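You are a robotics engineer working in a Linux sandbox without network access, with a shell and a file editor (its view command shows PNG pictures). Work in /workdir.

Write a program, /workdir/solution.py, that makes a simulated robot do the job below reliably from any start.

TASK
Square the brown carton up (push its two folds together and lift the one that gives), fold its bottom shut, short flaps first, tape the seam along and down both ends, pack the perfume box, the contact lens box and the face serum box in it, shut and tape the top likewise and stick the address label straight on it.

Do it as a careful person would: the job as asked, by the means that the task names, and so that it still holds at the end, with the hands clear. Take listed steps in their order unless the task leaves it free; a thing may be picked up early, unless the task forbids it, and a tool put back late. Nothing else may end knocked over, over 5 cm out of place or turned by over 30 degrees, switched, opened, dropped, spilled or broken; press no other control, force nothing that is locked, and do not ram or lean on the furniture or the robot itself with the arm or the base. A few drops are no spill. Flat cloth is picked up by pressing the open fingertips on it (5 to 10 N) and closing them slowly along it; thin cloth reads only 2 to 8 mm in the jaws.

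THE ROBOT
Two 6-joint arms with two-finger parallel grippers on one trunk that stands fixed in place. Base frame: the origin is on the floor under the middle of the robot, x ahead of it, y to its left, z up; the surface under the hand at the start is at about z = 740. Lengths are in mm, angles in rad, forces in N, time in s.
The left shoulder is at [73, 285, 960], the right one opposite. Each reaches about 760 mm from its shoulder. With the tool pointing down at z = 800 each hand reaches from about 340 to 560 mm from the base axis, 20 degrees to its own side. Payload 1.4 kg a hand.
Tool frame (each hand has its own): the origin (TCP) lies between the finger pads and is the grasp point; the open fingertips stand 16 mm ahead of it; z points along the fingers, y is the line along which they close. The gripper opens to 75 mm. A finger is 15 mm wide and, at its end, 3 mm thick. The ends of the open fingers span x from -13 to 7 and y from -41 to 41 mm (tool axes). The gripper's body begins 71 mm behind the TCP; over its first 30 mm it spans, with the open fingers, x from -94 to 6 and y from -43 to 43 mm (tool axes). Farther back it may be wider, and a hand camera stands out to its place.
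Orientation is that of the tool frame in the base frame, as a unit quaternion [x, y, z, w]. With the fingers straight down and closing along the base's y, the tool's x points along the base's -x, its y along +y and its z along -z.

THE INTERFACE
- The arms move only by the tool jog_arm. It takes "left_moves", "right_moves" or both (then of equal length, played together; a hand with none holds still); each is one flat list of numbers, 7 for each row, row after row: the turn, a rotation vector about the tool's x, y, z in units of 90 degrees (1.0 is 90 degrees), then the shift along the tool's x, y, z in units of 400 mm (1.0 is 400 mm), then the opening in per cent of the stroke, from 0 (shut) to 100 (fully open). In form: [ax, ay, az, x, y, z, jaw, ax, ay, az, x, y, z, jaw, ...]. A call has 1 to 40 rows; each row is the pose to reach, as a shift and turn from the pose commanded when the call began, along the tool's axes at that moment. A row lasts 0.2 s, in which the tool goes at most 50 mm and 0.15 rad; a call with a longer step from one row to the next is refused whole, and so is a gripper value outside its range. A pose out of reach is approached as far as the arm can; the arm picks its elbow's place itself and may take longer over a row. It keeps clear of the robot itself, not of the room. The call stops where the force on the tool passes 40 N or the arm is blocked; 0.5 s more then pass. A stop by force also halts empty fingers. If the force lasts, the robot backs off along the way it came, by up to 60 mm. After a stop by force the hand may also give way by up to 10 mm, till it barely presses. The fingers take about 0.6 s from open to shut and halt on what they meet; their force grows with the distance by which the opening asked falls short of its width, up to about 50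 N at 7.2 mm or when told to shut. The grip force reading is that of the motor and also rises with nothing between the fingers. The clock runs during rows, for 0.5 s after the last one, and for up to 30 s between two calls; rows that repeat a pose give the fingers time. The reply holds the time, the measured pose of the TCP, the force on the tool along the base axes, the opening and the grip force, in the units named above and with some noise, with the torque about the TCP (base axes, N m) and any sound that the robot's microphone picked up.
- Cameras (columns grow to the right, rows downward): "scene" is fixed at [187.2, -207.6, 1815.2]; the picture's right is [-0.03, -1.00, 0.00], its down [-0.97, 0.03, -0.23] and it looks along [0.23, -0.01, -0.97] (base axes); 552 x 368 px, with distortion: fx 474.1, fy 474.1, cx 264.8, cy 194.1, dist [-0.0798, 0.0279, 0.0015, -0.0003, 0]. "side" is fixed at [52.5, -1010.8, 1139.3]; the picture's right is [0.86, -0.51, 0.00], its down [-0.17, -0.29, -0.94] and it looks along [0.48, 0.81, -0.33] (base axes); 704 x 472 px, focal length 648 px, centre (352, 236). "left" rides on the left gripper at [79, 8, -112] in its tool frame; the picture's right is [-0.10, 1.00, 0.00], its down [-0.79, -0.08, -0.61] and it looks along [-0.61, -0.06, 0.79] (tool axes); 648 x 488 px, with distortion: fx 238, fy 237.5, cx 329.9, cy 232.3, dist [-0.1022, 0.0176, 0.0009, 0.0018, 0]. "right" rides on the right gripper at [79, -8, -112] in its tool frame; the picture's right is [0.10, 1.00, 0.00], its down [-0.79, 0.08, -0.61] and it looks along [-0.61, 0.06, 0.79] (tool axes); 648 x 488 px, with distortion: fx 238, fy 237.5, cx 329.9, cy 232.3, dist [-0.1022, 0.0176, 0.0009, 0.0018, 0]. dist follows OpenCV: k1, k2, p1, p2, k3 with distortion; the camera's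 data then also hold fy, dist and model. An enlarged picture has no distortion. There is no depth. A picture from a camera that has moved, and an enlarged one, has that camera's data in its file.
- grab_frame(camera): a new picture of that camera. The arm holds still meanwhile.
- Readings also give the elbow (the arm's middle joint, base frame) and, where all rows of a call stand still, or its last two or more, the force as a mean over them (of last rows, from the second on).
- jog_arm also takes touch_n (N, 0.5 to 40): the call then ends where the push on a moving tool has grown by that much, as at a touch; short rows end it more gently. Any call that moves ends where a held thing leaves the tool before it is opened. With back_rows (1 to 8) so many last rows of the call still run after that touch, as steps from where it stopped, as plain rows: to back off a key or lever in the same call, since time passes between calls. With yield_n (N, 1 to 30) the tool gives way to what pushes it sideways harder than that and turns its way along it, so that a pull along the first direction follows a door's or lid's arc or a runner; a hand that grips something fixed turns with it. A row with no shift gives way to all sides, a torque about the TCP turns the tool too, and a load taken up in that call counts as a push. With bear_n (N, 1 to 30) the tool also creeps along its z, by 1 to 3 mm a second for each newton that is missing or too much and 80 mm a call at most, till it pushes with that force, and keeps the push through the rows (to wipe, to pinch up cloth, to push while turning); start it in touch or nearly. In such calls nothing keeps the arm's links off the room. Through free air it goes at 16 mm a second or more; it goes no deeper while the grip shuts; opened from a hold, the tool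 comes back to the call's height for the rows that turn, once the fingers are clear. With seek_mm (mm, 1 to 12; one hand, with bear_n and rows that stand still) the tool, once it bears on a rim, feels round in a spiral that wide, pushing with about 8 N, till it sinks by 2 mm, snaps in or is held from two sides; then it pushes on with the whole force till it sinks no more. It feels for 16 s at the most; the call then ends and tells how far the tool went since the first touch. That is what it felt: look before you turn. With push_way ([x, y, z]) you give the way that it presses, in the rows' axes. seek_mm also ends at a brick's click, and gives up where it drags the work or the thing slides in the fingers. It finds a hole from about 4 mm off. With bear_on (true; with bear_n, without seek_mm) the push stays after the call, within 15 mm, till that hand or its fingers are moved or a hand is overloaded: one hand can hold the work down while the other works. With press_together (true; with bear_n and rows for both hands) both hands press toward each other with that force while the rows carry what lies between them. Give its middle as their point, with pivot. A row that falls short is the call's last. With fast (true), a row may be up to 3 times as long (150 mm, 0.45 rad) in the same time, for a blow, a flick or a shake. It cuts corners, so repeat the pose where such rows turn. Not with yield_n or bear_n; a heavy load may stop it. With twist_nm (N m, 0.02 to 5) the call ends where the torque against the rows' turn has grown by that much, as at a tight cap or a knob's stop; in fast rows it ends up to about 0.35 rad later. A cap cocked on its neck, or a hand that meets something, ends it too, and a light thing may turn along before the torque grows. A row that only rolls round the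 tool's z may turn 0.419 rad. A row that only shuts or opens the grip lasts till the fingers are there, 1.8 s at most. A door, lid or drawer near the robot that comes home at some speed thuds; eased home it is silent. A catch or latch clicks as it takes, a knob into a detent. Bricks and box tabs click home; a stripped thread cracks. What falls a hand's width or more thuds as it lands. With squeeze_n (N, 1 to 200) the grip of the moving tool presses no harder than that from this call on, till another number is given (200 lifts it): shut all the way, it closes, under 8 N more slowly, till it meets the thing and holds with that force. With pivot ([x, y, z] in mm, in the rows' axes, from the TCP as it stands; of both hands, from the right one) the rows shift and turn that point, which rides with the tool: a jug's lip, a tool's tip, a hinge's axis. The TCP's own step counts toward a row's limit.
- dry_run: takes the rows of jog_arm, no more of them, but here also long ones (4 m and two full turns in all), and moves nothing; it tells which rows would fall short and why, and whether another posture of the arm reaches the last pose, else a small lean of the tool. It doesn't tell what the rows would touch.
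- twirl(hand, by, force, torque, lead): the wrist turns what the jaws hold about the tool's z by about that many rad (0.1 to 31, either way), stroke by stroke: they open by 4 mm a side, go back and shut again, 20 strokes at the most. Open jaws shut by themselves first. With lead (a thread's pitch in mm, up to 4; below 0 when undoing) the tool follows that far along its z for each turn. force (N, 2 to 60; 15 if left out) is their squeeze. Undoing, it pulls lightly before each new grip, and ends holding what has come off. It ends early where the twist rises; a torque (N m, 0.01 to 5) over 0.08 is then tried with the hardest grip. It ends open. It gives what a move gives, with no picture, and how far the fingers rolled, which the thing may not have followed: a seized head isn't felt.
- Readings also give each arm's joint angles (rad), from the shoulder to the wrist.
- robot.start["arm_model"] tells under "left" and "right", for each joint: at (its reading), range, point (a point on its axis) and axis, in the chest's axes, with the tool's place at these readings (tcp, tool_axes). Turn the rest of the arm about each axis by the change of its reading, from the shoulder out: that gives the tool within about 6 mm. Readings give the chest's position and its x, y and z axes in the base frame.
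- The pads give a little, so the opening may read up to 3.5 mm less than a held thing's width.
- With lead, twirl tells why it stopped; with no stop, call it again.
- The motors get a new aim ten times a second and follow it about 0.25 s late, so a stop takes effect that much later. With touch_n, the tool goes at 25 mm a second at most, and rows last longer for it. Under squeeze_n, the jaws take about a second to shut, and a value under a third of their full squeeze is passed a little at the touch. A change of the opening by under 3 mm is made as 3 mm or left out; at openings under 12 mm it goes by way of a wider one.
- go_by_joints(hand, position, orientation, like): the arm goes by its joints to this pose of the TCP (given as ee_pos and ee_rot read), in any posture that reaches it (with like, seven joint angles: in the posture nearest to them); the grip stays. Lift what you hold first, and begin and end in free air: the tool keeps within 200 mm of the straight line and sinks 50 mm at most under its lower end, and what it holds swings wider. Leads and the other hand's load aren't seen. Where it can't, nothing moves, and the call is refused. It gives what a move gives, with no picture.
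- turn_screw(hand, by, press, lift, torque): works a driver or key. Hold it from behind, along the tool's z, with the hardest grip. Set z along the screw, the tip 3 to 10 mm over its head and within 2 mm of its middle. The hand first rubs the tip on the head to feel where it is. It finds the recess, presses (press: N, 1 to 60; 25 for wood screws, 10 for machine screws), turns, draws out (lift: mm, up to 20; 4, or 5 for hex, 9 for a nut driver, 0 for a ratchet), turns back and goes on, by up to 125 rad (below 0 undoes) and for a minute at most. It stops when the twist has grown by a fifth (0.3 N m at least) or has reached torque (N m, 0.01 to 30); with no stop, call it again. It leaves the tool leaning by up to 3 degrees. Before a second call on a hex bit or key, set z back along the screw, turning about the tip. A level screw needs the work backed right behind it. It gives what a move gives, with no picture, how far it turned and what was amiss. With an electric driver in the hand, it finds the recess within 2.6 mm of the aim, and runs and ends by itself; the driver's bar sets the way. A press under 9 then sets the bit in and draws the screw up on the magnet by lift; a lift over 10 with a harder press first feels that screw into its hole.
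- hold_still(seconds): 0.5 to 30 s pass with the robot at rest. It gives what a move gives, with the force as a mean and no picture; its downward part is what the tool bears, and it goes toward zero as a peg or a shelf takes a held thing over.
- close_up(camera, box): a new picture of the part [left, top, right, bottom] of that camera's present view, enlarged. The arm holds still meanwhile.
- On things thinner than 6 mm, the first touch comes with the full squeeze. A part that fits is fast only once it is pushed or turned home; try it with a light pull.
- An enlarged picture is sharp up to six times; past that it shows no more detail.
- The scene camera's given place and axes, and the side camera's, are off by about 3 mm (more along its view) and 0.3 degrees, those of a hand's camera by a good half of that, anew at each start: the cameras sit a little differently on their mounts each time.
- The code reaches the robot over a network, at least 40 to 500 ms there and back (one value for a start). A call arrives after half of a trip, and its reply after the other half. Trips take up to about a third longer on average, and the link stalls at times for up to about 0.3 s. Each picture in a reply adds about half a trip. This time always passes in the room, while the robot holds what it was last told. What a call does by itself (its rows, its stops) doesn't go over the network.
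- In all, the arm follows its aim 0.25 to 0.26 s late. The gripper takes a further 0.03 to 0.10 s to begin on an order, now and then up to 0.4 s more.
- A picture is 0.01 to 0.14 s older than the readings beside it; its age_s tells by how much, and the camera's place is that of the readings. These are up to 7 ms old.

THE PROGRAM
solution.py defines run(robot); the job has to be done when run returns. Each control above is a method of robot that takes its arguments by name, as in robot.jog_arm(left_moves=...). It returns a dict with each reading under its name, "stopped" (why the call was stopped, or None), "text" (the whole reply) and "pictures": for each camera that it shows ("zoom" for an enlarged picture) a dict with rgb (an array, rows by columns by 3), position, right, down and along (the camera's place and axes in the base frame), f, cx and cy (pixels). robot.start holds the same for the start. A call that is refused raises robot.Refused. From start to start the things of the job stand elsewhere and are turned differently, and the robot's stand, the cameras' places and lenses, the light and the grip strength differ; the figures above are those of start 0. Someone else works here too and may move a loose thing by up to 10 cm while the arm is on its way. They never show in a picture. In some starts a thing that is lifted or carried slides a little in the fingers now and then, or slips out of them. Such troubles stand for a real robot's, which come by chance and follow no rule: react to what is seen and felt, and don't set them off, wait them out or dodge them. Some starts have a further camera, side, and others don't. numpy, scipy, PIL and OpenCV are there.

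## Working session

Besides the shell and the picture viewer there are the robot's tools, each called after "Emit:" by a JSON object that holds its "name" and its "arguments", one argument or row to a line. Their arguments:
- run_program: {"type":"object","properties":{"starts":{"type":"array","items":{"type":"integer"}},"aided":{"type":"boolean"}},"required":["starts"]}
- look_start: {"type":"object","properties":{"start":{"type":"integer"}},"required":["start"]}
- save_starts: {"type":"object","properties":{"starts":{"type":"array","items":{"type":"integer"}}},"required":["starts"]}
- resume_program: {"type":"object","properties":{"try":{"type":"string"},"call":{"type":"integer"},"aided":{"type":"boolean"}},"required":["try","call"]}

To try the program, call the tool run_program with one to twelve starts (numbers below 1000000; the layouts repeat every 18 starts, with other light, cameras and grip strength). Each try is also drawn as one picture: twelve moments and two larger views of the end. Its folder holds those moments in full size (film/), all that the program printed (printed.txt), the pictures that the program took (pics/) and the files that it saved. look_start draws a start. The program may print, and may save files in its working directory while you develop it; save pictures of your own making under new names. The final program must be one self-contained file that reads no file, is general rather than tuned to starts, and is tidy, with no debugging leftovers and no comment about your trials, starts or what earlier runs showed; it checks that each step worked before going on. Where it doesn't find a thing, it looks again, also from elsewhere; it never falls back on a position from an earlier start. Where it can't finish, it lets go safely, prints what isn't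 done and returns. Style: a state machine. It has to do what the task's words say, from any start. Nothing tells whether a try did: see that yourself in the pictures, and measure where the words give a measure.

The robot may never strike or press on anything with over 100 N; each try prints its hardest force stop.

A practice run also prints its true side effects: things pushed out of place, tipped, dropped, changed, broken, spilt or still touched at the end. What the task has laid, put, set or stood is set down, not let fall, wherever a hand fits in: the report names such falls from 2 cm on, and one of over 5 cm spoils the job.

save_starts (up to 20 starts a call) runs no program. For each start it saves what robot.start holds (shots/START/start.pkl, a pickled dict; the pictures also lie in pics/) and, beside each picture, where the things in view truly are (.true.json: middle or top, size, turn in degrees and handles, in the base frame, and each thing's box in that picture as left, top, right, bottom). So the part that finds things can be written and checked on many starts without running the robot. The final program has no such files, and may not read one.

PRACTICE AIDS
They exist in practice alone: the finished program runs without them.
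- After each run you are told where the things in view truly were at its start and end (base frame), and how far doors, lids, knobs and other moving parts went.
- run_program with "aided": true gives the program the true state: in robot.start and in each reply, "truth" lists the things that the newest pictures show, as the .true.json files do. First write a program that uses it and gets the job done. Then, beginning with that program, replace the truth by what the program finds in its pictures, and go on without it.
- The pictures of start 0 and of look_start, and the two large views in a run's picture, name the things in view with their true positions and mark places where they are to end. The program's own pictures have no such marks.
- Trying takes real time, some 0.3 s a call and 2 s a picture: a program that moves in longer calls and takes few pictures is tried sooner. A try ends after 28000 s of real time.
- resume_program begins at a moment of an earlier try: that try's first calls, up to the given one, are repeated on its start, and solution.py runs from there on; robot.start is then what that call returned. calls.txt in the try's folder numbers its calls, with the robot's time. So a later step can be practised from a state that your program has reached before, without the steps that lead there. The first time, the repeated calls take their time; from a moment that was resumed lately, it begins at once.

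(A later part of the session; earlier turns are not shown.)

View /tmp/a.png

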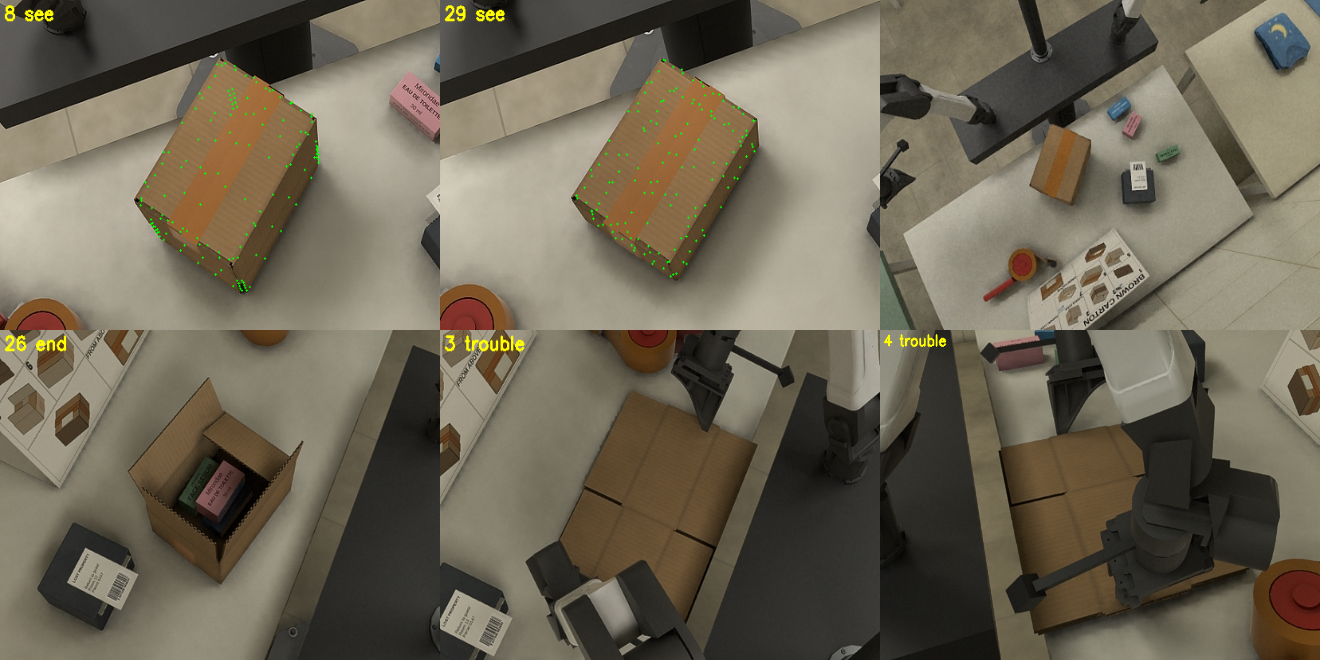

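```bash
cd /workdir && wc -l dev/*.py && cat dev/job.py
```

```text
   294 dev/arms.py
    62 dev/body.py
   231 dev/cam.py
    97 dev/carton.py
   107 dev/eyes.py
    70 dev/fake.py
    37 dev/flat.py
   196 dev/fold.py
   124 dev/gun.py
   574 dev/job.py
   131 dev/kin.py
    38 dev/lab.py
   119 dev/label.py
     1 dev/main.py
    75 dev/moves.py
   113 dev/pack.py
    85 dev/rig.py
   152 dev/sight.py
   191 dev/square.py
   175 dev/tape.py
    85 dev/things.py
   169 dev/turn.py
  3126 total

# ---------------------------------------------------------------- the job

# Where the carton may stand for each kind of work, as (x, y, yaw), the likelier places first.
FLAT_PLACES = choices((380, 350, 410, 320, 440), (-183, -210, -155, -240, -125, -275), (8, 0, 16))
SHORT_PLACES = choices((380, 360, 400, 340, 420, 320), (-140, -120, -160, -100, -185), (-8, -13, -3, 4))
LONG_PLACES = choices((380, 400, 360, 420, 340), (-200, -170, -230, -260, -290), (-8, -2, -13, 5))
TAPING_PLACES = choices((385, 365, 405, 345, 425, 445, 325, 465), (-140, -170, -110, -200, -80, -235), (43, 48, 38))
LYING_PLACES = choices((420, 395, 445, 370, 470, 345), (-140, -110, -175, -210, -80, -245), (0, 12, -12, -25))
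PACKING_PLACES = choices((370, 350, 390, 330, 410, 310), (-80, -55, -110, -30), (-30, -38, -22, -46))
LABEL_PLACES = choices((380, 350, 410, 320), (-150, -260, 20, -300), (28, 15, 5, 42, -10))
LOOKOUTS = ((LEFT, (380, 170)), (RIGHT, (420, -450)), (RIGHT, (400, -180)), (LEFT, (400, -20)))
WORK_LEFT, GUN_LEFT, TRIES = 90.0, -475.0, 5


def best(candidates, spare, enough=2.0):
    """The first candidate with enough room, else the one with most, and that room. The demand eases as the search goes on."""
    top = None, -np.inf
    for n, candidate in enumerate(candidates):
        value = spare(candidate)
        if value > top[1]:
            top = candidate, value
        if top[1] >= enough - min(0.08 * n, 4):
            break
    return top


def least(*spares):
    """The least of some rooms, which are worked out only as long as there is hope."""
    value = np.inf
    for spare in spares:
        value = min(value, spare())
        if value < -8:
            break
    return value


def near(K):
    """Places round the one that the carton has."""
    return choices(K.middle[0] + vec(0, -20, 20, -40, 40), K.middle[1] + vec(0, 30, -30, 60), K.yaw + vec(0, -10, 10, -20))


class Job:
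    """The state machine. Each state looks at the work, does one step if that is needed, and returns the next state."""

    def __init__(self, robot):
        self.robot, self.arms = robot, Arms(robot)
        self.eyes = Eyes(robot, self.arms)
        self.K = self.G = self.L = self.edges = None
        self.beyond = [block(900, -210, 0, (500, 540, 400))]
        self.uncalibrated, self.goods, self.inside, self.taped, self.gun_places = list(HANDS), {}, [], [], []
        self.grip = self.good_held = self.label_held = None
        self.labelled, self.tidied, self.counts = False, False, Counter()

    def run(self):
        state = self.find_flat
        while state:
            try:
                state = state()
            except (Trouble, self.robot.Refused) as trouble:
                state = self.recover(state, trouble)
        print(f"Not done: {self.undone()}." if self.undone() else "The carton is packed, taped and labelled.")

    def attempt(self, what, tries=TRIES):
        """Counts a try, and tells how many went before it."""
        self.counts[what] += 1
        if self.counts[what] > tries:
            raise Spent(f"I didn't manage to {what}")
        return self.counts[what] - 1

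    # -------- knowing where things are

    def around(self, *but):
        """What hands and carton keep clear of."""
        if self.edges is None:
            return self.beyond + [block(500, 0, 0, (700, 1600, 80))]
        things = dict(self.goods, gun=gun_box(self.G), feeder=feeder_box(self.L), label=(self.L, vec(*LABEL_HALF, 3)))
        return self.beyond + [box for name, box in things.items() if name not in but]

    def everything(self, *but):
        return self.around(*but) + (self.K.panels() if self.K else [])

    def park(self):
        """Takes both hands out of the scene camera's way, the one with the shorter way first if it can."""
        arms, away = self.arms, [h for h in HANDS if apart(self.arms.aim(h), PARK[h])[0] > 30]
        away.sort(key=lambda h: apart(arms.aim(h), PARK[h])[0])
        for hand in away[:-1]:
            with suppress(Trouble):
                arms.travel(hand, PARK[hand], self.everything(), guarded=False)
                away.remove(hand)
        for hand in away[::-1]:
            arms.travel(hand, PARK[hand], self.everything(), guarded=False)

    def views(self):
        """Pictures to search in: the scene camera's, then the hand cameras' from several places."""
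        self.park()
        yield self.eyes.look("scene")
        for hand, (x, y) in LOOKOUTS:
            with suppress(Trouble):
                self.eyes.go_looking(hand, vec(x, y, TABLE), -Z, (330, 280), self.everything())
                view = self.eyes.look(hand)
                self.park()
                yield view

    def find(self, what, guess):
        for view in self.views():
            found = guess(view)
            if found is not None:
                return found
        raise Trouble(f"I can't find the {what}")

    def see_flat(self):
        C = self.find("flat carton", guess_flat)
        C, share = fit_flat(self.eyes.zoom(apply(C, (75, 0, 10)), 190), C)
        if share < 0.4:
            raise Trouble("the flat carton's edges aren't clear")
        self.K = opened(C)
        note("flat", C[:2, 3], self.K.yaw, share)

    def see_gun(self):
        G = self.find("tape gun", guess_gun)
        fitted, share = fit_gun(self.eyes.zoom(apply(G, (0, 0, 30)), 160), G)
        self.G = fitted if share > 0.3 else G

    def see_label(self):
        L = self.find("address label", guess_label)
        fitted, share = fit_fed_label(self.eyes.zoom(L[:3, 3], 90), L)
        self.L = fitted if share > 0.4 else L

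    def see_good(self, name):
        box = self.find(name, lambda view: guess_good(view, name))
        fitted, share = fit_good(self.eyes.zoom(box[0][:3, 3], 90), name, box)
        self.goods[name] = fitted if share > 0.4 else box

    def see(self, skew=0, flaps=0):
        """Finds the opened carton again; its skew and its upper flaps may be off by about so many degrees."""
        def fit(M):
            return fit_carton(sight, M, (15, 15, 6, skew, *(flaps * (M.flaps[M.upper] < 80 * DEG) * (not M.lying))))

        self.park()
        K = self.K
        for wide in (False, False, True, False, True):
            sight = self.eyes.sight(K.middle + 30 * Z)
            before, (K, _) = K, max(map(fit, rough_cartons(sight, self.K) if wide else [K]), key=lambda found: found[1])
            N = unfolded(sight, K)
            K = K if N is K else fit(N)[0]
            note("seen", describe(K), sight.agreement(K))
            if sight.agreement(K) > 0.7 and apart(K.T, before.T)[0] < 40:
                self.K = K
                return sight
        raise Trouble("I can't make out how the carton stands")

    def guard(self):
        if displaced(self.eyes.sight(self.K.middle + 30 * Z), self.K):
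            raise Trouble("the carton has been moved")

    # -------- choosing and reaching places

    def stands(self, K):
        """Whether the carton is well on the table and clear of the other things."""
        overhang = 60 if K.lying else 25 if K.upper == LID or abs(K.yaw) > 30 else -8
        front = min(T[0, 3] - np.abs(T[0, :3]) @ half for T, half in K.panels())
        return front + overhang > self.edges[0] and carton_room(K, self.around()) > 10

    def place(self, K, places, *spares, enough=2.0):
        """The carton at the place that has most room by all these measures, and that room."""
        candidates = (N for N in (K.moved(*place) for place in places) if self.stands(N))
        N, room = best(candidates, lambda N: least(*[partial(spare, N) for spare in spares]), enough)
        note("place", N and describe(N), room)
        if N is None:
            raise Trouble("no room for the carton")
        return N, room

    def carrier(self):
        """How the standing carton is moved, and the room for that: by a flap while it is empty and one is upright."""
        by_flap = not self.inside and self.K.flaps[self.K.upper][self.K.facing(-self.K.far)] < 20 * DEG
        return (carry_by_flap, flap_spare) if by_flap else (carry, carry_spare)

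    def bring(self, places, spare):
        """Moves the standing carton to one of the places, unless it has room enough where it is."""
        if spare(self.K) < 0:
            goal, room = self.place(self.K, places, spare, lambda N: self.carrier()[1](self.arms, N, N, self.around()))
            self.carry_to(goal, lambda K: spare(K) >= min(room, 0) - 2)

    def carry_to(self, goal, there):
        """Takes the standing carton toward the goal, in several goes if need be, till it is as good as there."""
        arms, boxes = self.arms, self.around()
        for _ in range(5):
            K, (move, way_spare) = self.K, self.carrier()
            if there(K):
                return
            (x, y, _), (dx, dy, _), turn = goal.middle, K.middle - goal.middle, K.yaw - goal.yaw
            stages = choices(x + vec(0, -20, dx / 2, -40, dx), y + vec(0, dy / 2, dy), goal.yaw + vec(0, turn / 2, turn))
            stages = [goal] + [N for N in (K.moved(*stage) for stage in stages[1:])
                               if np.dot(apart(N.T, K.T), (1, 150)) > 25 and self.stands(N)]
            N, _ = best(stages, lambda N: least(lambda: way_spare(arms, K, N, boxes),
                                                lambda: max(way_spare(arms, N, goal, boxes), -3) + 1), 0)
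            move(arms, K, N, boxes)
            self.K = N
            self.see(10 * (not self.taped), 8)
        raise Trouble("the carton didn't get to its place")

    def stand(self, places, spare):
        """Stands the lying carton up: at one of the places if a hand can take it there, else about where it lies."""
        arms, K, boxes = self.arms, self.K, self.around()
        reach = partial(flap_spare, arms, K, boxes=boxes)
        N, _ = self.place(tumbled(K), places, reach, spare)
        if reach(N) < -2:
            N, _ = self.place(tumbled(K), near(K), reach)
        carry_by_flap(arms, K, N, boxes)
        self.K = N
        self.see(10 * (not self.taped), 10)

    def ready_gun(self):
        """Turns the gun so that it can be taken for taping, and moves it out of the carton's way."""
        arms = self.arms
        for _ in range(3):
            G, boxes = self.G, self.everything("gun")
            if gun_spare(arms, G, boxes) >= 0 and G[1, 3] < GUN_LEFT + 15:
                return
            moves = choices((0, -25, -50, 25, -80), (0, -25, -50, 30, 60, 100), (0, 10, 18, 26, 34, 42, 50))
            goals = [slid(G, (dx, min(0, GUN_LEFT - G[1, 3]) + dy, turn * DEG + 1e-9)) for dx, dy, turn in moves]
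            goal, room = best((M for M in goals if M[0, 3] > self.edges[0] + 80), lambda M: least(
                lambda: gun_spare(arms, M, boxes) - 4,
                lambda: min(clearance(carried(inv(blend(G, M, s)), GUN_BALLS), boxes) for s in (0.5, 1)) - 6,
                lambda: shove_posture(arms, G, M, boxes).spare - 2))
            note("gun goal", difference(G, goal)[2] / DEG, goal[:2, 3] - G[:2, 3], room)
            self.shove(goal)
        raise Trouble("the tape gun didn't come to lie well")

    def shove(self, goal):
        self.gun_places.append(shove_gun(self.arms, self.eyes, self.G, goal, self.everything("gun")))
        self.G = goal
        self.see_gun()

    def put_aside(self, name):
        """Moves a box to a free spot left of the work, where the hand can take it again."""
        arms, (B, half), boxes = self.arms, self.goods[name], self.everything(name)
        self.park()
        view = self.eyes.look("scene")
        bare, along = bare_table(view), np.linspace(-1, 1, 5) * half[0]
        spots = choices((170, 215, 260, 305, 350), (330, 280, 385, 235, 440, 495), (0, 30, -30, 60, 90, -60))
        spots = [block(x, y, (yaw + end) * DEG + 1e-9, 2 * half)[0] for y, x, yaw in spots for end in (0, 180)]

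        def spare(hand, grips, S):
            ground = face(S, -half[0] - 8, half[0] + 8, -half[1] - 8, half[1] + 8, -half[2])
            if ground[:, 1].min() < WORK_LEFT + 20 or np.prod(shows(view, bare, ground)) < 0.9:
                return -np.inf
            return least(lambda: clearance(carried(inv(S), np.array([(x, 0, 0, half[1]) for x in along])), boxes) - 24,
                         lambda: good_posture(arms, [S], half, boxes).spare - 4,
                         lambda: good_posture(arms, [B, S], half, boxes, hand, grips).spare - 1)

        for grips, hand in product((LEVEL_GRIP, ROLLED_GRIP), HANDS):
            if good_posture(arms, [B], half, boxes, hand, grips).spare >= 0:
                S, room = best(spots, partial(spare, hand, grips))
                note("aside", name, hand, grips[0], S is not None and S[:2, 3], room)
                if room >= -3:
                    self.take(name, hand, good_posture(arms, [B, S], half, boxes, hand, grips))
                    self.goods[name] = S, half
                    return self.set_down()
        raise Trouble(f"no room to move the {name}")

    def take(self, name, hand, posture):
        at = need(posture, f"take the {name}")
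        self.good_held = name, hand, at
        self.goods[name] = pick(self.arms, self.eyes, hand, name, self.goods[name], at, self.everything(name))

    def set_down(self):
        name, hand, at = self.good_held
        set_aside(self.arms, hand, at, *self.goods[name], self.everything(name))
        self.good_held = None

    # -------- the states

    def find_flat(self):
        self.attempt("find the carton")
        self.see_flat()
        far = max(T[0, 3] + np.abs(T[0, :3]) @ half for T, half in self.K.panels())
        self.beyond = [block(max(far + 10, 600) + 250, -210, 0, (500, 540, 400))]
        return self.calibrate

    def calibrate(self):
        """Finds each arm's offsets from its camera's pictures of the flat carton."""
        if not self.uncalibrated:
            return self.survey
        arms, eyes, hand = self.arms, self.eyes, self.uncalibrated[0]
        self.attempt(f"calibrate the {hand} arm", 4)
        C, sights, arms.fix[hand] = flat_frame(self.K), [], np.zeros(9)
        for T in eyes.viewpoints(hand, apply(C, (75, 0, 10)), self.around()):
            with suppress(Trouble):
                arms.travel(hand, T, self.around())
                view = eyes.look(hand)
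                seen, share, normal = fit_camera(view, C)
                if share > 0.3:
                    sights.append((view.raw, seen, normal))
                    misfits = eyes.calibrate(hand, sights)
        self.see_flat()
        far, turn = apart(C, flat_frame(self.K))
        note("calibrated", hand, len(sights), sights and misfits, far)
        if far < 3 and turn < DEG and len(sights) >= 4 and np.sort(misfits)[3] < 8:
            self.uncalibrated.remove(hand)
        return self.calibrate

    def survey(self):
        self.attempt("find all things")
        self.see_gun()
        self.see_label()
        for name in GOODS:
            self.see_good(name)
        self.edges = table_edges(self.eyes.look("scene"))
        self.arms.guard = self.guard
        return self.clear_table

    def clear_table(self):
        """Moves the boxes and the gun out of the carton's way."""
        for name, (B, half) in self.goods.items():
            if B[1, 3] - np.abs(B[1, :3]) @ half < WORK_LEFT:
                self.attempt(f"move the {name} aside")
                self.put_aside(name)
                self.see_good(name)
                return self.clear_table
        self.ready_gun()
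        return self.lay_ready

    def lay_ready(self):
        """Slides the flat carton to where it can be squared and stood up."""
        self.see_flat()
        arms, K, boxes = self.arms, self.K, self.around()

        def standing_spare(N):
            squared = opened(flat_frame(N), 85)
            return flap_spare(arms, squared, tumbled(squared), boxes)

        spares = lambda N: squaring_spare(arms, N, boxes), standing_spare
        here = least(*[partial(spare, K) for spare in spares])
        if here >= 0 or self.counts["slide the carton"] >= 2 and here >= -4:
            return self.square
        self.attempt("slide the carton")
        N, _ = self.place(K, FLAT_PLACES, *spares, lambda N: sliding_spare(arms, K, N, boxes) + 5, enough=7)
        slide(arms, K, N, boxes)
        self.K = N
        return self.lay_ready

    def square(self):
        self.attempt("square the carton")
        Squarer(self.arms, self.K, self.around()).square()
        self.K = opened(flat_frame(self.K), 85)
        self.see(skew=20)
        return self.stand_up

    def stand_up(self):
        if not self.K.lying:
            return self.fold_shorts
        self.attempt("stand the carton up")
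        self.stand(SHORT_PLACES, lambda N: shorts_spare(self.arms, N, self.around()))
        return self.stand_up

    def fold_shorts(self):
        arms, boxes = self.arms, self.around()
        for hand in (RIGHT, LEFT):
            K = self.K
            if K.flaps[K.upper][K.facing(SIDE[hand] * K.left)] < 60 * DEG:
                failures = self.attempt(f"fold the {hand} short flap of the {END_NAMES[K.upper]}")
                self.bring(SHORT_PLACES, lambda N: shorts_spare(arms, N, boxes) + 3)
                fold_shorts(arms, self.K, hand, boxes, failures)
                self.K.skew = np.pi / 2
                self.see(6 * (not self.taped), 10)
                return self.fold_shorts
        return self.fold_longs

    def fold_longs(self):
        arms, boxes = self.arms, self.around()
        for side, name in ((-1, "near"), (1, "far")):
            K = self.K
            if K.flaps[K.upper][K.facing(side * K.far)] < HALF_SHUT * DEG:
                self.attempt(f"fold the {name} long flap of the {END_NAMES[K.upper]}", 4)
                self.bring(LONG_PLACES, lambda N: longs_spare(arms, N, boxes))
                fold_long(arms, self.K, self.K.facing(side * self.K.far), boxes)
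                self.see(4 * (not self.taped), 10)
                return self.fold_longs
        return self.tape

    def tape(self):
        arms, end = self.arms, self.K.upper
        self.attempt(f"tape the {END_NAMES[end]}", 6)
        self.K.flaps[end][::2] = np.minimum(self.K.flaps[end][::2], (GABLE + 10) * DEG)
        self.bring(TAPING_PLACES, lambda N: taping_spare(arms, N, self.around("gun")))
        self.see_gun()
        self.ready_gun()
        self.grip = TAPING_GRIP
        self.G, self.grip = take_gun(arms, self.eyes, self.G, self.everything("gun"))
        self.gun_places.append(self.G)
        far, turn = apart(self.grip, TAPING_GRIP)
        if far > 9 or turn > 10 * DEG:
            raise Trouble("the tape gun has slid in the fingers")
        self.K.skew = np.pi / 2
        taper = Taper(arms, self.eyes, self.K, self.grip, self.around("gun"))
        try:
            taper.lay()
        finally:
            self.grip = taper.grip
        self.return_gun()
        return self.check_tape

    def return_gun(self):
        put_gun(self.arms, self.eyes, self.G, self.grip, self.everything("gun"))
        self.grip = None

    def check_tape(self):
        self.attempt("see the tape", 12)
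        view = self.see().view
        arms, K = self.arms, self.K
        shares = [seam_taped(view, K)]
        for hand in HANDS:
            with suppress(Trouble):
                shares.append(tail_taped(arms, self.eyes, K, hand, self.everything()))
        note("tape", *shares)
        if min(shares) < 0.5:
            print(f"The tape on the {END_NAMES[K.upper]} isn't whole; I lay another strip.")
            return self.tape
        self.taped.append(K.upper)
        return self.turn_over if K.upper == BOTTOM else self.peel_label

    def turn_over(self):
        """Lays the carton on a long wall, and stands it on its bottom by a lid flap."""
        arms, K, boxes = self.arms, self.K, self.around()
        if K.upper == LID and not K.lying:
            return self.pack
        tries = self.attempt("turn the carton over", 8)
        if K.lying:
            self.stand(PACKING_PLACES, lambda N: packing_spare(arms, N, boxes))
            return self.turn_over

        def spare(M, N):
            return least(lambda: carry_spare(arms, M, N, boxes), lambda: flap_spare(arms, N, tumbled(N), boxes))

        N, room = self.place(tumbled(K), LYING_PLACES + near(K), partial(spare, K))
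        if room < -1 and tries < 3:
            N, _ = self.place(tumbled(K), LYING_PLACES, lambda N: spare(K.moved(*N.middle[:2], N.yaw), N))
            self.carry_to(K.moved(*N.middle[:2], N.yaw), lambda M: spare(M, N) >= -1)
        else:
            carry(arms, K, N, boxes)
            self.K = N
            self.see()
        return self.turn_over

    def pack(self):
        arms = self.arms
        name = next((name for name in GOODS if name not in self.inside), None)
        if name is None:
            self.see(flaps=8)
            return self.fold_shorts
        self.attempt(f"pack the {name}")
        self.bring(PACKING_PLACES, lambda N: packing_spare(arms, N, self.around()))
        self.see_good(name)
        B, half = self.goods[name]
        posture = good_posture(arms, [B], half, self.everything(name))
        if posture.spare < 2:
            self.put_aside(name)
            return self.pack
        self.take(name, LEFT, posture)
        put_in(arms, self.K, self.goods[name][1], LANES[len(self.inside)], self.around(name))
        self.good_held = None
        self.look_inside()
        return self.pack

    def look_inside(self):
        """Notes the boxes that the left hand's camera sees in the carton."""
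        self.arms.grip(LEFT, 48, squeeze_n=200)
        self.arms.travel(LEFT, in_carton(self.K, MIDDLE_LANE, OVER_CARTON), self.everything(), keep=10, guarded=False)
        for name in packed(self.eyes.look(LEFT), self.K):
            if name not in self.inside:
                self.inside.append(name)
                del self.goods[name]
        note("inside", self.inside)

    def peel_label(self):
        arms = self.arms
        self.attempt("peel the label off")
        self.see_label()
        L, boxes = self.L, self.around("feeder", "label")

        def spare(hand, N):
            return labelling_spare(arms, L, N, hand, boxes)

        self.bring(LABEL_PLACES, lambda N: best(HANDS, lambda hand: spare(hand, N))[1])
        hand, _ = best(HANDS, lambda hand: spare(hand, self.K), 0)
        at = need(label_posture(arms, L, self.K, hand, boxes), "take the label")
        peel(arms, self.eyes, hand, at, L, self.everything("label"))
        self.label_held = hand, at
        return self.stick_label

    def stick_label(self):
        self.attempt("stick the label on", 3)
        hand, at = self.label_held
        lay_label(self.arms, hand, at, self.K, self.around("label"))
        self.label_held = None
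        self.see()
        slant = label_slant(self.eyes.zoom(self.K.middle + HALF[1] * Z, 120), self.K, hand)
        note("slant", slant)
        if slant is None:
            return self.peel_label
        self.labelled = slant < 8
        return self.tidy

    def tidy(self):
        """Puts the gun back as it lay, and takes the hands away."""
        self.attempt("put the tape gun back")
        self.see_gun()
        far, turn = apart(self.G, self.gun_places[0])
        if far > 20 or turn > 12 * DEG:
            self.shove(self.gun_places[0])
            return self.tidy
        self.park()
        self.tidied = True
        return None

    # -------- trouble

    def let_go(self):
        """Puts down what the hands hold, but for the label, and draws them back."""
        arms = self.arms
        if self.grip is not None and arms.load[RIGHT] is not None:
            arms.back_off(LEFT)
            arms.back_off(RIGHT, Z)
            self.return_gun()
        if self.good_held and arms.load[self.good_held[1]] is not None and arms.gap(self.good_held[1]) > 15:
            self.set_down()
        self.grip = self.good_held = None
        for hand in HANDS:
            if not self.label_held or self.label_held[0] != hand:
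                arms.load[hand] = None
                if arms.gap(hand) > 0.6:
                    arms.grip(hand, max(arms.gap(hand) + 12, 30), squeeze_n=200)
                arms.back_off(hand)
        self.park()

    def recover(self, state, trouble):
        """Lets go, looks at everything anew, and tells which state to go on with."""
        print(f"{state.__name__}: {trouble}")
        note("TROUBLE", state.__name__, trouble)
        for _ in range(3):
            with suppress(Trouble, self.robot.Refused):
                self.let_go()
                if isinstance(trouble, Spent) or self.counts["trouble"] > 20:
                    break
                self.counts["trouble"] += 1
                return self.look_anew(state)
        return None

    def look_anew(self, state):
        if self.edges is None:
            return self.find_flat
        if state in (self.clear_table, self.lay_ready, self.square):
            state = self.clear_table
            self.see_flat()
        else:
            self.see(8 * (not self.taped), 25)
        if state == self.pack:
            with suppress(Trouble):
                self.look_inside()
        self.see_gun()
        for name in list(self.goods):
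            self.see_good(name)
        return state

    def undone(self):
        steps = [("taping the bottom", BOTTOM in self.taped), *[(f"packing the {name}", name in self.inside) for name in GOODS],
                 ("taping the top", LID in self.taped), ("the label", self.labelled), ("putting the tape gun back", self.tidied)]
        return ", ".join(step for step, done in steps if not done)


def run(robot):
    Job(robot).run()
```

```bash
cd /workdir && cat dev/pack.py dev/sight.py dev/things.py
```

```text
# ---------------------------------------------------------------- the goods

FLOOR, OFF_MIDDLE, PACKING_PITCH = TABLE + 2 * BOARD, 30.0, 20.0
OVER_CARTON = TABLE + 225
# Grips on a box, as (pitch, distance from its middle, end toward the camera, roll).
PACKING_GRIP = [(PACKING_PITCH, OFF_MIDDLE, end, 0) for end in (1, -1)]
LEVEL_GRIP, ROLLED_GRIP = (choices((10, 20, -5, -20, 35, -35), (0, OFF_MIDDLE, -OFF_MIDDLE), (1, -1), rolls) for rolls in ((0,), (9, -9)))
# For each box in turn: where it goes in across the carton, and where the fingers then begin to sweep it aside.
LANES, MIDDLE_LANE = ((12, -16), (-12, 20), (1, None)), 5.0


def over(axis, point, pitch, roll=0.0):
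    """The tool over a point, its camera toward a level axis and its top leaning away from that by pitch."""
    return pose(rot(axis, roll * DEG + 1e-9) @ rot(np.cross(Z, axis), -pitch * DEG + 1e-9) @ frame(-Z, axis), point)


def grip_height(half):
    return max(2 * half[2] - 8, 22)


def good_posture(arms, places, half, boxes, hand=LEFT, grips=PACKING_GRIP):
    """A grip on a box that lies at each of these places in turn; at(place, height)."""

    def at(option, B, up=0):
        pitch, off, end, roll = option
        point = B[:3, 3] + (grip_height(half) - half[2] + up) * Z
        return over(end * B[:3, 0], point + off * end * B[:3, 0], pitch, roll)

    return choose(arms, hand, at, grips, lambda at: [(at(B, up), boxes, []) for B in places for up in (0, 70)], 2 * half[1] + 22, 8)


def pick(arms, eyes, hand, name, box, at, boxes):
    """Closes in on a box, keeping it in view, and lifts it. Returns it as it lay."""
    B, half = box
    arms.grip(hand, min(2 * half[1] + 24, STROKE), squeeze_n=200)
    arms.travel(hand, at(B, 70), boxes + [box], keep=15, guarded=False)
    for heights in ((34,), (17, 8, 0), ()):
        (seen, half), share = fit_good(eyes.look(hand), name, (B, half))
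        note("good", name, seen[:2, 3] - B[:2, 3], half, share)
        if share < 0.4 or apart(seen, B)[0] > 20 or not arms.lower(hand, [at(seen, up) for up in heights]):
            raise Trouble(f"the {name} isn't where it was")
        B = seen if heights else B
    arms.settle({hand: at(B)}, tries=1)
    arms.grip(hand, 0, squeeze_n=8)
    note("gripped", arms.gap(hand))
    if abs(arms.gap(hand) - 2 * half[1] + 1) > 6:
        raise Trouble(f"the fingers missed the {name}")
    arms.load[hand] = carried(inv(B) @ at(B), np.array([(x, 0, 0, 23) for x in np.linspace(-1, 1, 4) * (half[0] - 18)]))
    arms.move(hand, at(B, 70), speed=70)
    return B, half


def release(arms, hand, opening):
    arms.grip(hand, opening, squeeze_n=200)
    arms.load[hand] = None


def set_aside(arms, hand, at, B, half, boxes):
    """Sets the held box down on the table at B."""
    arms.travel(hand, at(B, 70), boxes, keep=15, guarded=False)
    arms.settle({hand: at(B, 70)}, tries=1)
    arms.lower(hand, [shifted(arms.aim(hand), -down * Z) for down in (40, 60, 70)], 50)
    release(arms, hand, 2 * half[1] + 20)
    arms.shift(hand, 70 * Z, speed=80)


def in_carton(K, across, z):
    """The left hand in the open carton, so far beyond its middle."""
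    point = vec(*K.middle[:2], z) + across * K.far - (OFF_MIDDLE + 3) * K.left
    return over(-K.left, point, PACKING_PITCH, 10 + 0.38 * across)


def packing_spare(arms, K, boxes):
    sides = K.without(*[(BOTTOM, i) for i in range(4)])
    steps = [(in_carton(K, across, z), boxes, sides) for across in (12, -12) for z in (OVER_CARTON, 860, FLOOR + 24)]
    return score(arms, LEFT, steps, 46, None, 20, -np.inf) - 2


def put_in(arms, K, half, lane, boxes):
    """Sets the held box down in the carton, and sweeps it to a long wall unless it is the last."""
    across, beside = lane
    height = FLOOR + grip_height(half)
    arms.travel(LEFT, in_carton(K, across, OVER_CARTON), boxes + K.panels(), keep=10)
    arms.settle({LEFT: in_carton(K, across, OVER_CARTON)}, tries=1)
    trim = arms.aim(LEFT) @ inv(in_carton(K, across, OVER_CARTON))

    def go(*stops, **options):
        arms.move(LEFT, *[trim @ in_carton(K, *stop) for stop in stops], **options)

    for aside in (0, -7, 7):
        go((across + aside, height + 60), speed=70)
        if arms.lower(LEFT, [trim @ in_carton(K, across + aside, height + up) for up in (45, 35, 25, 16, 8)]):
            go((across + aside, height), speed=70)
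            break
    across += aside
    note("in", aside, arms.miss(LEFT, in_carton(K, across, height)), arms.gap(LEFT))
    release(arms, LEFT, 2 * half[1] + 9)
    if beside is not None:
        go((across, FLOOR + 58), speed=60)
        arms.grip(LEFT, 0)
        go((beside, FLOOR + 58), (beside, FLOOR + 26), speed=50)
        go((MIDDLE_LANE, FLOOR + 26), speed=30, jaws={LEFT: 40})
        arms.grip(LEFT, 56)
        arms.grip(LEFT, 48)
    go((MIDDLE_LANE, OVER_CARTON), speed=100)


def packed(view, K):
    """The goods that a picture shows in the carton, where the walls' light makes them browner."""
    inside = face(pose(frame(Z, K.left), K.middle), -95, 95, -70, 70, -15)
    shaded = {name: 0.7 * vec(*colour) + 0.3 * vec(*BROWN_BOARD, 0) for name, (colour, _) in GOODS.items()}
    return [name for name in GOODS if shows(view, view.mask(GOODS[name][0]) | view.mask(shaded[name]), inside)[0] > 0.03]

# ---------------------------------------------------------------- finding the opened carton's shape in a picture

CORNERS = np.array(list(product((-1, 1), repeat=3)), float)
RIM, RIM_WAY = edge_points([(-1, -1, 0), (1, -1, 0), (1, 1, 0), (-1, 1, 0), (-1, -1, 0)], 2 / 14.5)


def covered(view, balls):
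    """The pixels that balls cover."""
    mask = np.zeros(view.size[::-1], np.uint8)
    depths = (balls[:, :3] - view.T[:3, 3]) @ view.T[:3, 2]
    for px, radius, depth in zip(view.project(balls[:, :3]), balls[:, 3], depths):
        cv2.circle(mask, tuple(int(v) for v in px), int((radius + 8) * view.f[0] / max(depth, 50)), 1, -1)
    return mask > 0


class Sight:
    """Tells how well a carton's shape explains an enlarged picture."""

    def __init__(self, view, hidden):
        self.view = view
        self.px_mm = view.f[0] / (view.T[2, 3] - TABLE - 100)
        off = np.linalg.norm(view.chroma - np.float32(BROWN_BOARD), axis=2) / np.linalg.norm(BROWN_BOARD)
        self.brown = np.where(hidden | (view.grey < 0.1), 0, np.clip((0.62 - off) * 6, -1, 1)).astype(np.float32)
        for colour in (PINK, BLUE, GREEN):
            self.brown[cv2.dilate(view.mask(colour).astype(np.uint8), np.ones((5, 5))) > 0] = 0
        lit = np.percentile(view.grey[self.brown > 0], 75) if self.brown.max() > 0 else 1.0
        self.deep = np.where(hidden, 0, np.maximum(np.clip((0.6 - view.grey / lit) * 10, -1, 1), -self.brown)).astype(np.float32)
        logs = np.log(view.level + 0.08)
        dx, dy = (cv2.Sobel(logs, -1, *order) / 8 for order in ((1, 0), (0, 1)))
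        self.slopes = cv2.GaussianBlur(np.dstack([(a * b).mean(2) for a, b in ((dx, dx), (dx, dy), (dy, dy))]), (0, 0), self.px_mm)
        self.open = (~hidden).astype(np.float32)

    def fill(self, shapes):
        """The pixels that the hulls of some sets of points cover."""
        mask = np.zeros(self.brown.shape, np.uint8)
        for px in self.view.project(shapes):
            cv2.fillConvexPoly(mask, cv2.convexHull((px * 16).astype(np.int32)), 1, shift=4)
        return mask

    def outline(self, K, T, half):
        """The pixels that the carton covers, and those where its inside shows down to the lower creases."""
        corners = np.einsum("pij,pcj->pci", T[:, :3, :3], CORNERS * half[:, None]) + T[:, None, :3, 3]
        upper, lower = (corners[4:8], corners[8:]) if K.upper == BOTTOM else (corners[8:], corners[4:8])
        front, walls = self.fill(np.vstack([corners[:4], upper])), corners[:4].reshape(-1, 3)
        whole = front | self.fill(lower) | self.fill(walls[None])
        return whole, self.fill(walls[walls[:, 2] < K.middle[2]][None]) & (1 - front) * (not K.lying)

    def rims(self, T, half):
        """For points round each panel: how clear an edge the picture has there, and whether they are in view."""
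        points = np.einsum("pij,pcj->pci", T[:, :3, :3], RIM * half[:, None]) + T[:, None, :3, 3]
        px = self.view.project(points)
        tangent = self.view.project(points + np.einsum("pij,cj->pci", T[:, :3, :3], RIM_WAY)) - px
        length = np.linalg.norm(tangent, axis=2) + 1e-6
        u, v = tangent[..., 1] / length, -tangent[..., 0] / length
        xx, xy, yy = np.moveaxis(self.view.at(self.slopes, px), 2, 0)
        across = np.sqrt(np.maximum(xx * u * u + 2 * xy * u * v + yy * v * v, 0)) * self.px_mm
        eye = np.einsum("pji,pj->pi", T[:, :3, :3], self.view.T[:3, 3] - T[:, :3, 3])
        local = np.einsum("qji,pcqj->pcqi", T[:, :3, :3], points[:, :, None] - T[:, :3, 3])
        share = local[..., 2] / (local[..., 2] - eye[:, 2] + 1e-9)
        hit = local[..., :2] + share[..., None] * (eye[:, :2] - local[..., :2])
        behind = (share > 1e-3) & (share < 1) & (np.abs(hit) < half[:, :2] + 1).all(3)
        weight = ~behind.any(2) * self.view.at(self.open, px) * length / self.px_mm * (np.abs(RIM_WAY) @ half.T).T / 7
        return across / (across + 0.05), weight

    def score(self, K):
        T, half = (np.array(a) for a in zip(*K.panels()))
        whole, inside = self.outline(K, T, half)
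        area = (cv2.sumElems(self.brown * whole)[0] + 0.3 * cv2.sumElems(self.deep * inside)[0]) / self.px_mm ** 2
        clear, weight = self.rims(T[4:], half[4:])
        return area + 8 * ((clear - 0.4) * weight).sum()

    def agreement(self, K):
        """The share of the brown near the carton that its outline covers, less the share of that outline that isn't brown."""
        mask, _ = self.outline(K, *(np.array(a) for a in zip(*K.panels())))
        size = int(24 * self.px_mm) | 1
        ring = cv2.dilate(mask, np.ones((size, size), np.uint8)) > mask
        rim = mask > cv2.erode(mask, np.ones((size, size), np.uint8))
        return (self.brown[rim].sum() - self.brown[ring].sum()) / (np.abs(self.brown[rim | ring]).sum() + 1)


def varied(K, x):
    """The carton shifted by x[0:2], turned by x[2], skewed by x[3], and with its upper flaps bent by x[4:8] (mm, degrees)."""
    N = K.copy(slid(K.T, vec(x[0], x[1], x[2] * DEG + 1e-9)))
    N.skew = K.skew + x[3] * DEG
    N.flaps[K.upper] += np.asarray(x[4:]) * DEG
    return N.set_down() if K.lying else N


def fit_carton(sight, K, spread):
    """The shape that explains the picture best, within about spread (as in varied) of K."""
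    spread = np.array(spread, float)
    free = np.flatnonzero(spread)

    def value(x):
        return sight.score(varied(K, x)) - 60 * ((x[free] / spread[free]) ** 2).sum()

    def climb(x, steps, sizes):
        top = value(x)
        for size, count in sizes:
            for _ in range(8):
                before = top
                for step in steps:
                    wide = 1 if step[:3].any() else count
                    for trial in [x + n * size * step for n in range(-wide, wide + 1) if n]:
                        trial_value = value(trial)
                        if trial_value > top:
                            top, x = trial_value, trial
                if top - before < 5:
                    break
        return top, x

    single = list(np.eye(8)[free] * vec(1, 1, 0.6, 1, 1, 1, 1, 1))
    upright = (spread[4:] > 0) & (K.flaps[K.upper] < 60 * DEG)
    rims_kept = [np.r_[way[:2], 0, 0, upright * [K.T[:3, :3] @ K.wall(i)[2] @ way / (FLAP * DEG) for i in range(4)]]
                 for way in (X, Y)]
    _, rough = climb(np.zeros(8), single[:3], ((16, 1), (6, 1), (3, 1)))
    starts = [rough + np.r_[8 * way[:2], np.zeros(6)] for way in (0 * X, K.far, -K.far, K.left, -K.left)]
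    _, x = max((climb(x, (single + rims_kept)[::-1], ((3, 8), (2, 1))) for x in starts), key=lambda found: found[0])
    top, x = climb(x, single + rims_kept, ((2, 4), (1, 1), (0.5, 1)))
    return varied(K, x), top


def unfolded(sight, K):
    """The carton with those of its last folded flaps up again that the picture clearly shows so."""
    flaps = K.flaps[K.upper] / DEG
    shorts = flaps[::2].max() < HALF_SHUT
    for i in (1, 3) if shorts else (0, 2):
        if HALF_SHUT < flaps[i] < 89 and not K.lying:
            bends = np.arange(-8, 50 if shorts else 24, 4) - flaps[i]
            N = max((varied(K, np.r_[np.zeros(4), bend * np.eye(4)[i]]) for bend in bends), key=sight.score)
            K = N if sight.score(N) > sight.score(K) + 700 else K
    return K


def rough_cartons(sight, K):
    """For the carton as it stood, and toppled either way: the place and yaw on the table that explain the picture best."""
    count, _, sizes, middles = cv2.connectedComponentsWithStats((sight.brown > 0.5).astype(np.uint8))
    if count < 2:
        return [K]
    found = []
    for turn in (0, 1, -1):
        M = K.set_down(turned(K.T, K.left, turn * np.pi / 2 + 1e-9, K.middle))
        x, y, _ = sight.view.on_level(middles[1 + np.argmax(sizes[1:, cv2.CC_STAT_AREA])], M.middle[2] + 20)[0]
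        found.append(max((M.moved(x, y, yaw) for yaw in range(-84, 85, 12)), key=sight.score))
    return found


def displaced(sight, K):
    """Whether the picture is clearly better explained by the carton standing somewhat elsewhere."""
    steps = [(far * np.cos(a), far * np.sin(a), 0) for far in (24, 60) for a in np.arange(8) * np.pi / 4] + [(0, 0, 14), (0, 0, -14)]
    return max(sight.score(varied(K, np.r_[step, np.zeros(5)])) for step in steps) > sight.score(K) + 800

# ---------------------------------------------------------------- the table, the goods and the label in pictures

GOODS = {"face serum box": (GREEN, vec(92, 34, 34)), "contact lens box": (BLUE, vec(96, 44, 26)),
         "perfume box": (PINK, vec(88, 46, 36))}
# The label's frame: origin in its middle, x along it away from the end that overhangs its feeder, z up.
LABEL_HALF, LABEL_LEVEL, FEEDER = vec(50, 30), 815.0, (vec(33, 0, -37.5), vec(60, 59, 37.5))


def shows(view, mask, points):
    """The share of the points in view that lie in a mask, and the share that are in view."""
    px = view.project(points)
    px = px[view.inside(px, 1)].round().astype(int)
    if view.hidden is not None:
        px = px[~view.hidden[px[:, 1], px[:, 0]]]
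    return mask[px[:, 1], px[:, 0]].sum() / max(len(px), 1), len(px) / len(points)


def face(T, x0, x1, y0, y1, z):
    """Points on a rectangle of a thing."""
    return apply(T, [(x, y, z) for x in np.linspace(x0, x1, 12) for y in np.linspace(y0, y1, 7)])


def bare_table(view):
    return (np.linalg.norm(view.chroma, axis=2) < 0.09) & (view.grey > 0.74)


def table_edges(view):
    """The x of the table's front edge and the y of its left one, or of where it goes out of sight."""
    plan = Plan(view, TABLE, 4.0, (120, -700), (700, 560))
    bare = (plan.of(bare_table(view)) > 0.5) & plan.seen
    bare = cv2.morphologyEx(bare.astype(np.uint8), cv2.MORPH_OPEN, np.ones((4, 4), np.uint8))
    _, labels, stats, _ = cv2.connectedComponentsWithStats(bare)
    bare = stats[labels, 4] * (labels > 0) > 500
    fronts, lefts = bare.argmax(1)[bare.any(1)], len(bare) - bare[::-1].argmax(0)[bare.any(0)]
    return plan.origin[:2] + plan.step * vec(np.percentile(fronts, 25), np.percentile(lefts, 70))


def guess_good(view, name, floor=TABLE, low=(150, -480), high=(720, 520)):
    """A box's pose and half sizes, roughly."""
    colour, size = GOODS[name]
    mask, (a, b) = view.mask(colour), size[:2] / 2
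    parts = [(mask, oblong(-a, a, -b, b), 1.6), (mask, oblong(-a - 20, a + 20, -b - 20, b + 20), -1.2)]
    B, value = Plan(view, floor + size[2] * 0.7, 2.5, low, high).match(parts, np.arange(0, 180, 6) * DEG)
    return (pose(B[:3, :3], (*B[:2, 3], floor + size[2] / 2)), size / 2) if value > 0.3 else None


def fit_good(view, name, box):
    """The box as it lies, on its broad side or on its narrow one, and the share of its outline that was found."""
    colour, size = GOODS[name]
    floor, fits = box[0][2, 3] - box[1][2], []
    for half, bonus in ((size / 2, 0.1), (size[[0, 2, 1]] / 2, 0)):
        B = pose(box[0][:3, :3], (*box[0][:2, 3], floor + half[2]))
        edges = box_edges(np.zeros(3), half, apply(inv(B), view.T[:3, 3]), 3.0)
        x, share, _ = fit_edges(view, edges, view.tint(colour), lambda x: inv(slid(B, x)) @ view.T, (1, 1, 0.02), (24, 12, 6, 4), 0.08)
        fits.append((share + bonus, (slid(B, x), half), share))
    return max(fits, key=lambda fit: fit[0])[1:]


def guess_label(view):
    """The label on its dark feeder, roughly."""
    dark, white = view.grey < 0.42, (view.grey > 0.6) & (np.linalg.norm(view.chroma, axis=2) < 0.15)
    parts = [(dark, oblong(-22, 88, 36, 54), 0.3), (dark, oblong(-22, 88, -54, -36), 0.3), (dark, oblong(56, 88, -54, 54), 0.3),
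             (white, oblong(-46, 46, -26, 26), 0.5)]
    L, value = Plan(view, LABEL_LEVEL, 3.0, (300, -350), (780, 420)).match(parts, np.arange(-72, 73, 4) * DEG)
    return shifted(L, (LABEL_LEVEL - TABLE) * Z) if value > 1.1 else None


def fit_label(view, L, image, outline):
    """The label's pose from some of its outline, and the share of that which was found."""
    points, along = edge_points([(*corner, 0) for corner in outline], 2.5)
    x, share, _ = fit_edges(view, (points, along, np.cross(along, Z)), image, lambda x: inv(slid(L, x)) @ view.T,
                            (1, 1, 0.02), (16, 8, 4), 0.15)
    return slid(L, x), share


def fit_fed_label(view, L):
    """As fit_label, from the edges that stand out against the feeder."""
    a, b = LABEL_HALF
    solid = cv2.morphologyEx(view.grey, cv2.MORPH_CLOSE, np.ones((7, 7), np.uint8))
    return fit_label(view, L, solid, ((-15, -b), (a, -b), (a, b), (-15, b)))


def feeder_box(L):
    return L @ pose(np.eye(3), FEEDER[0]), FEEDER[1]
```

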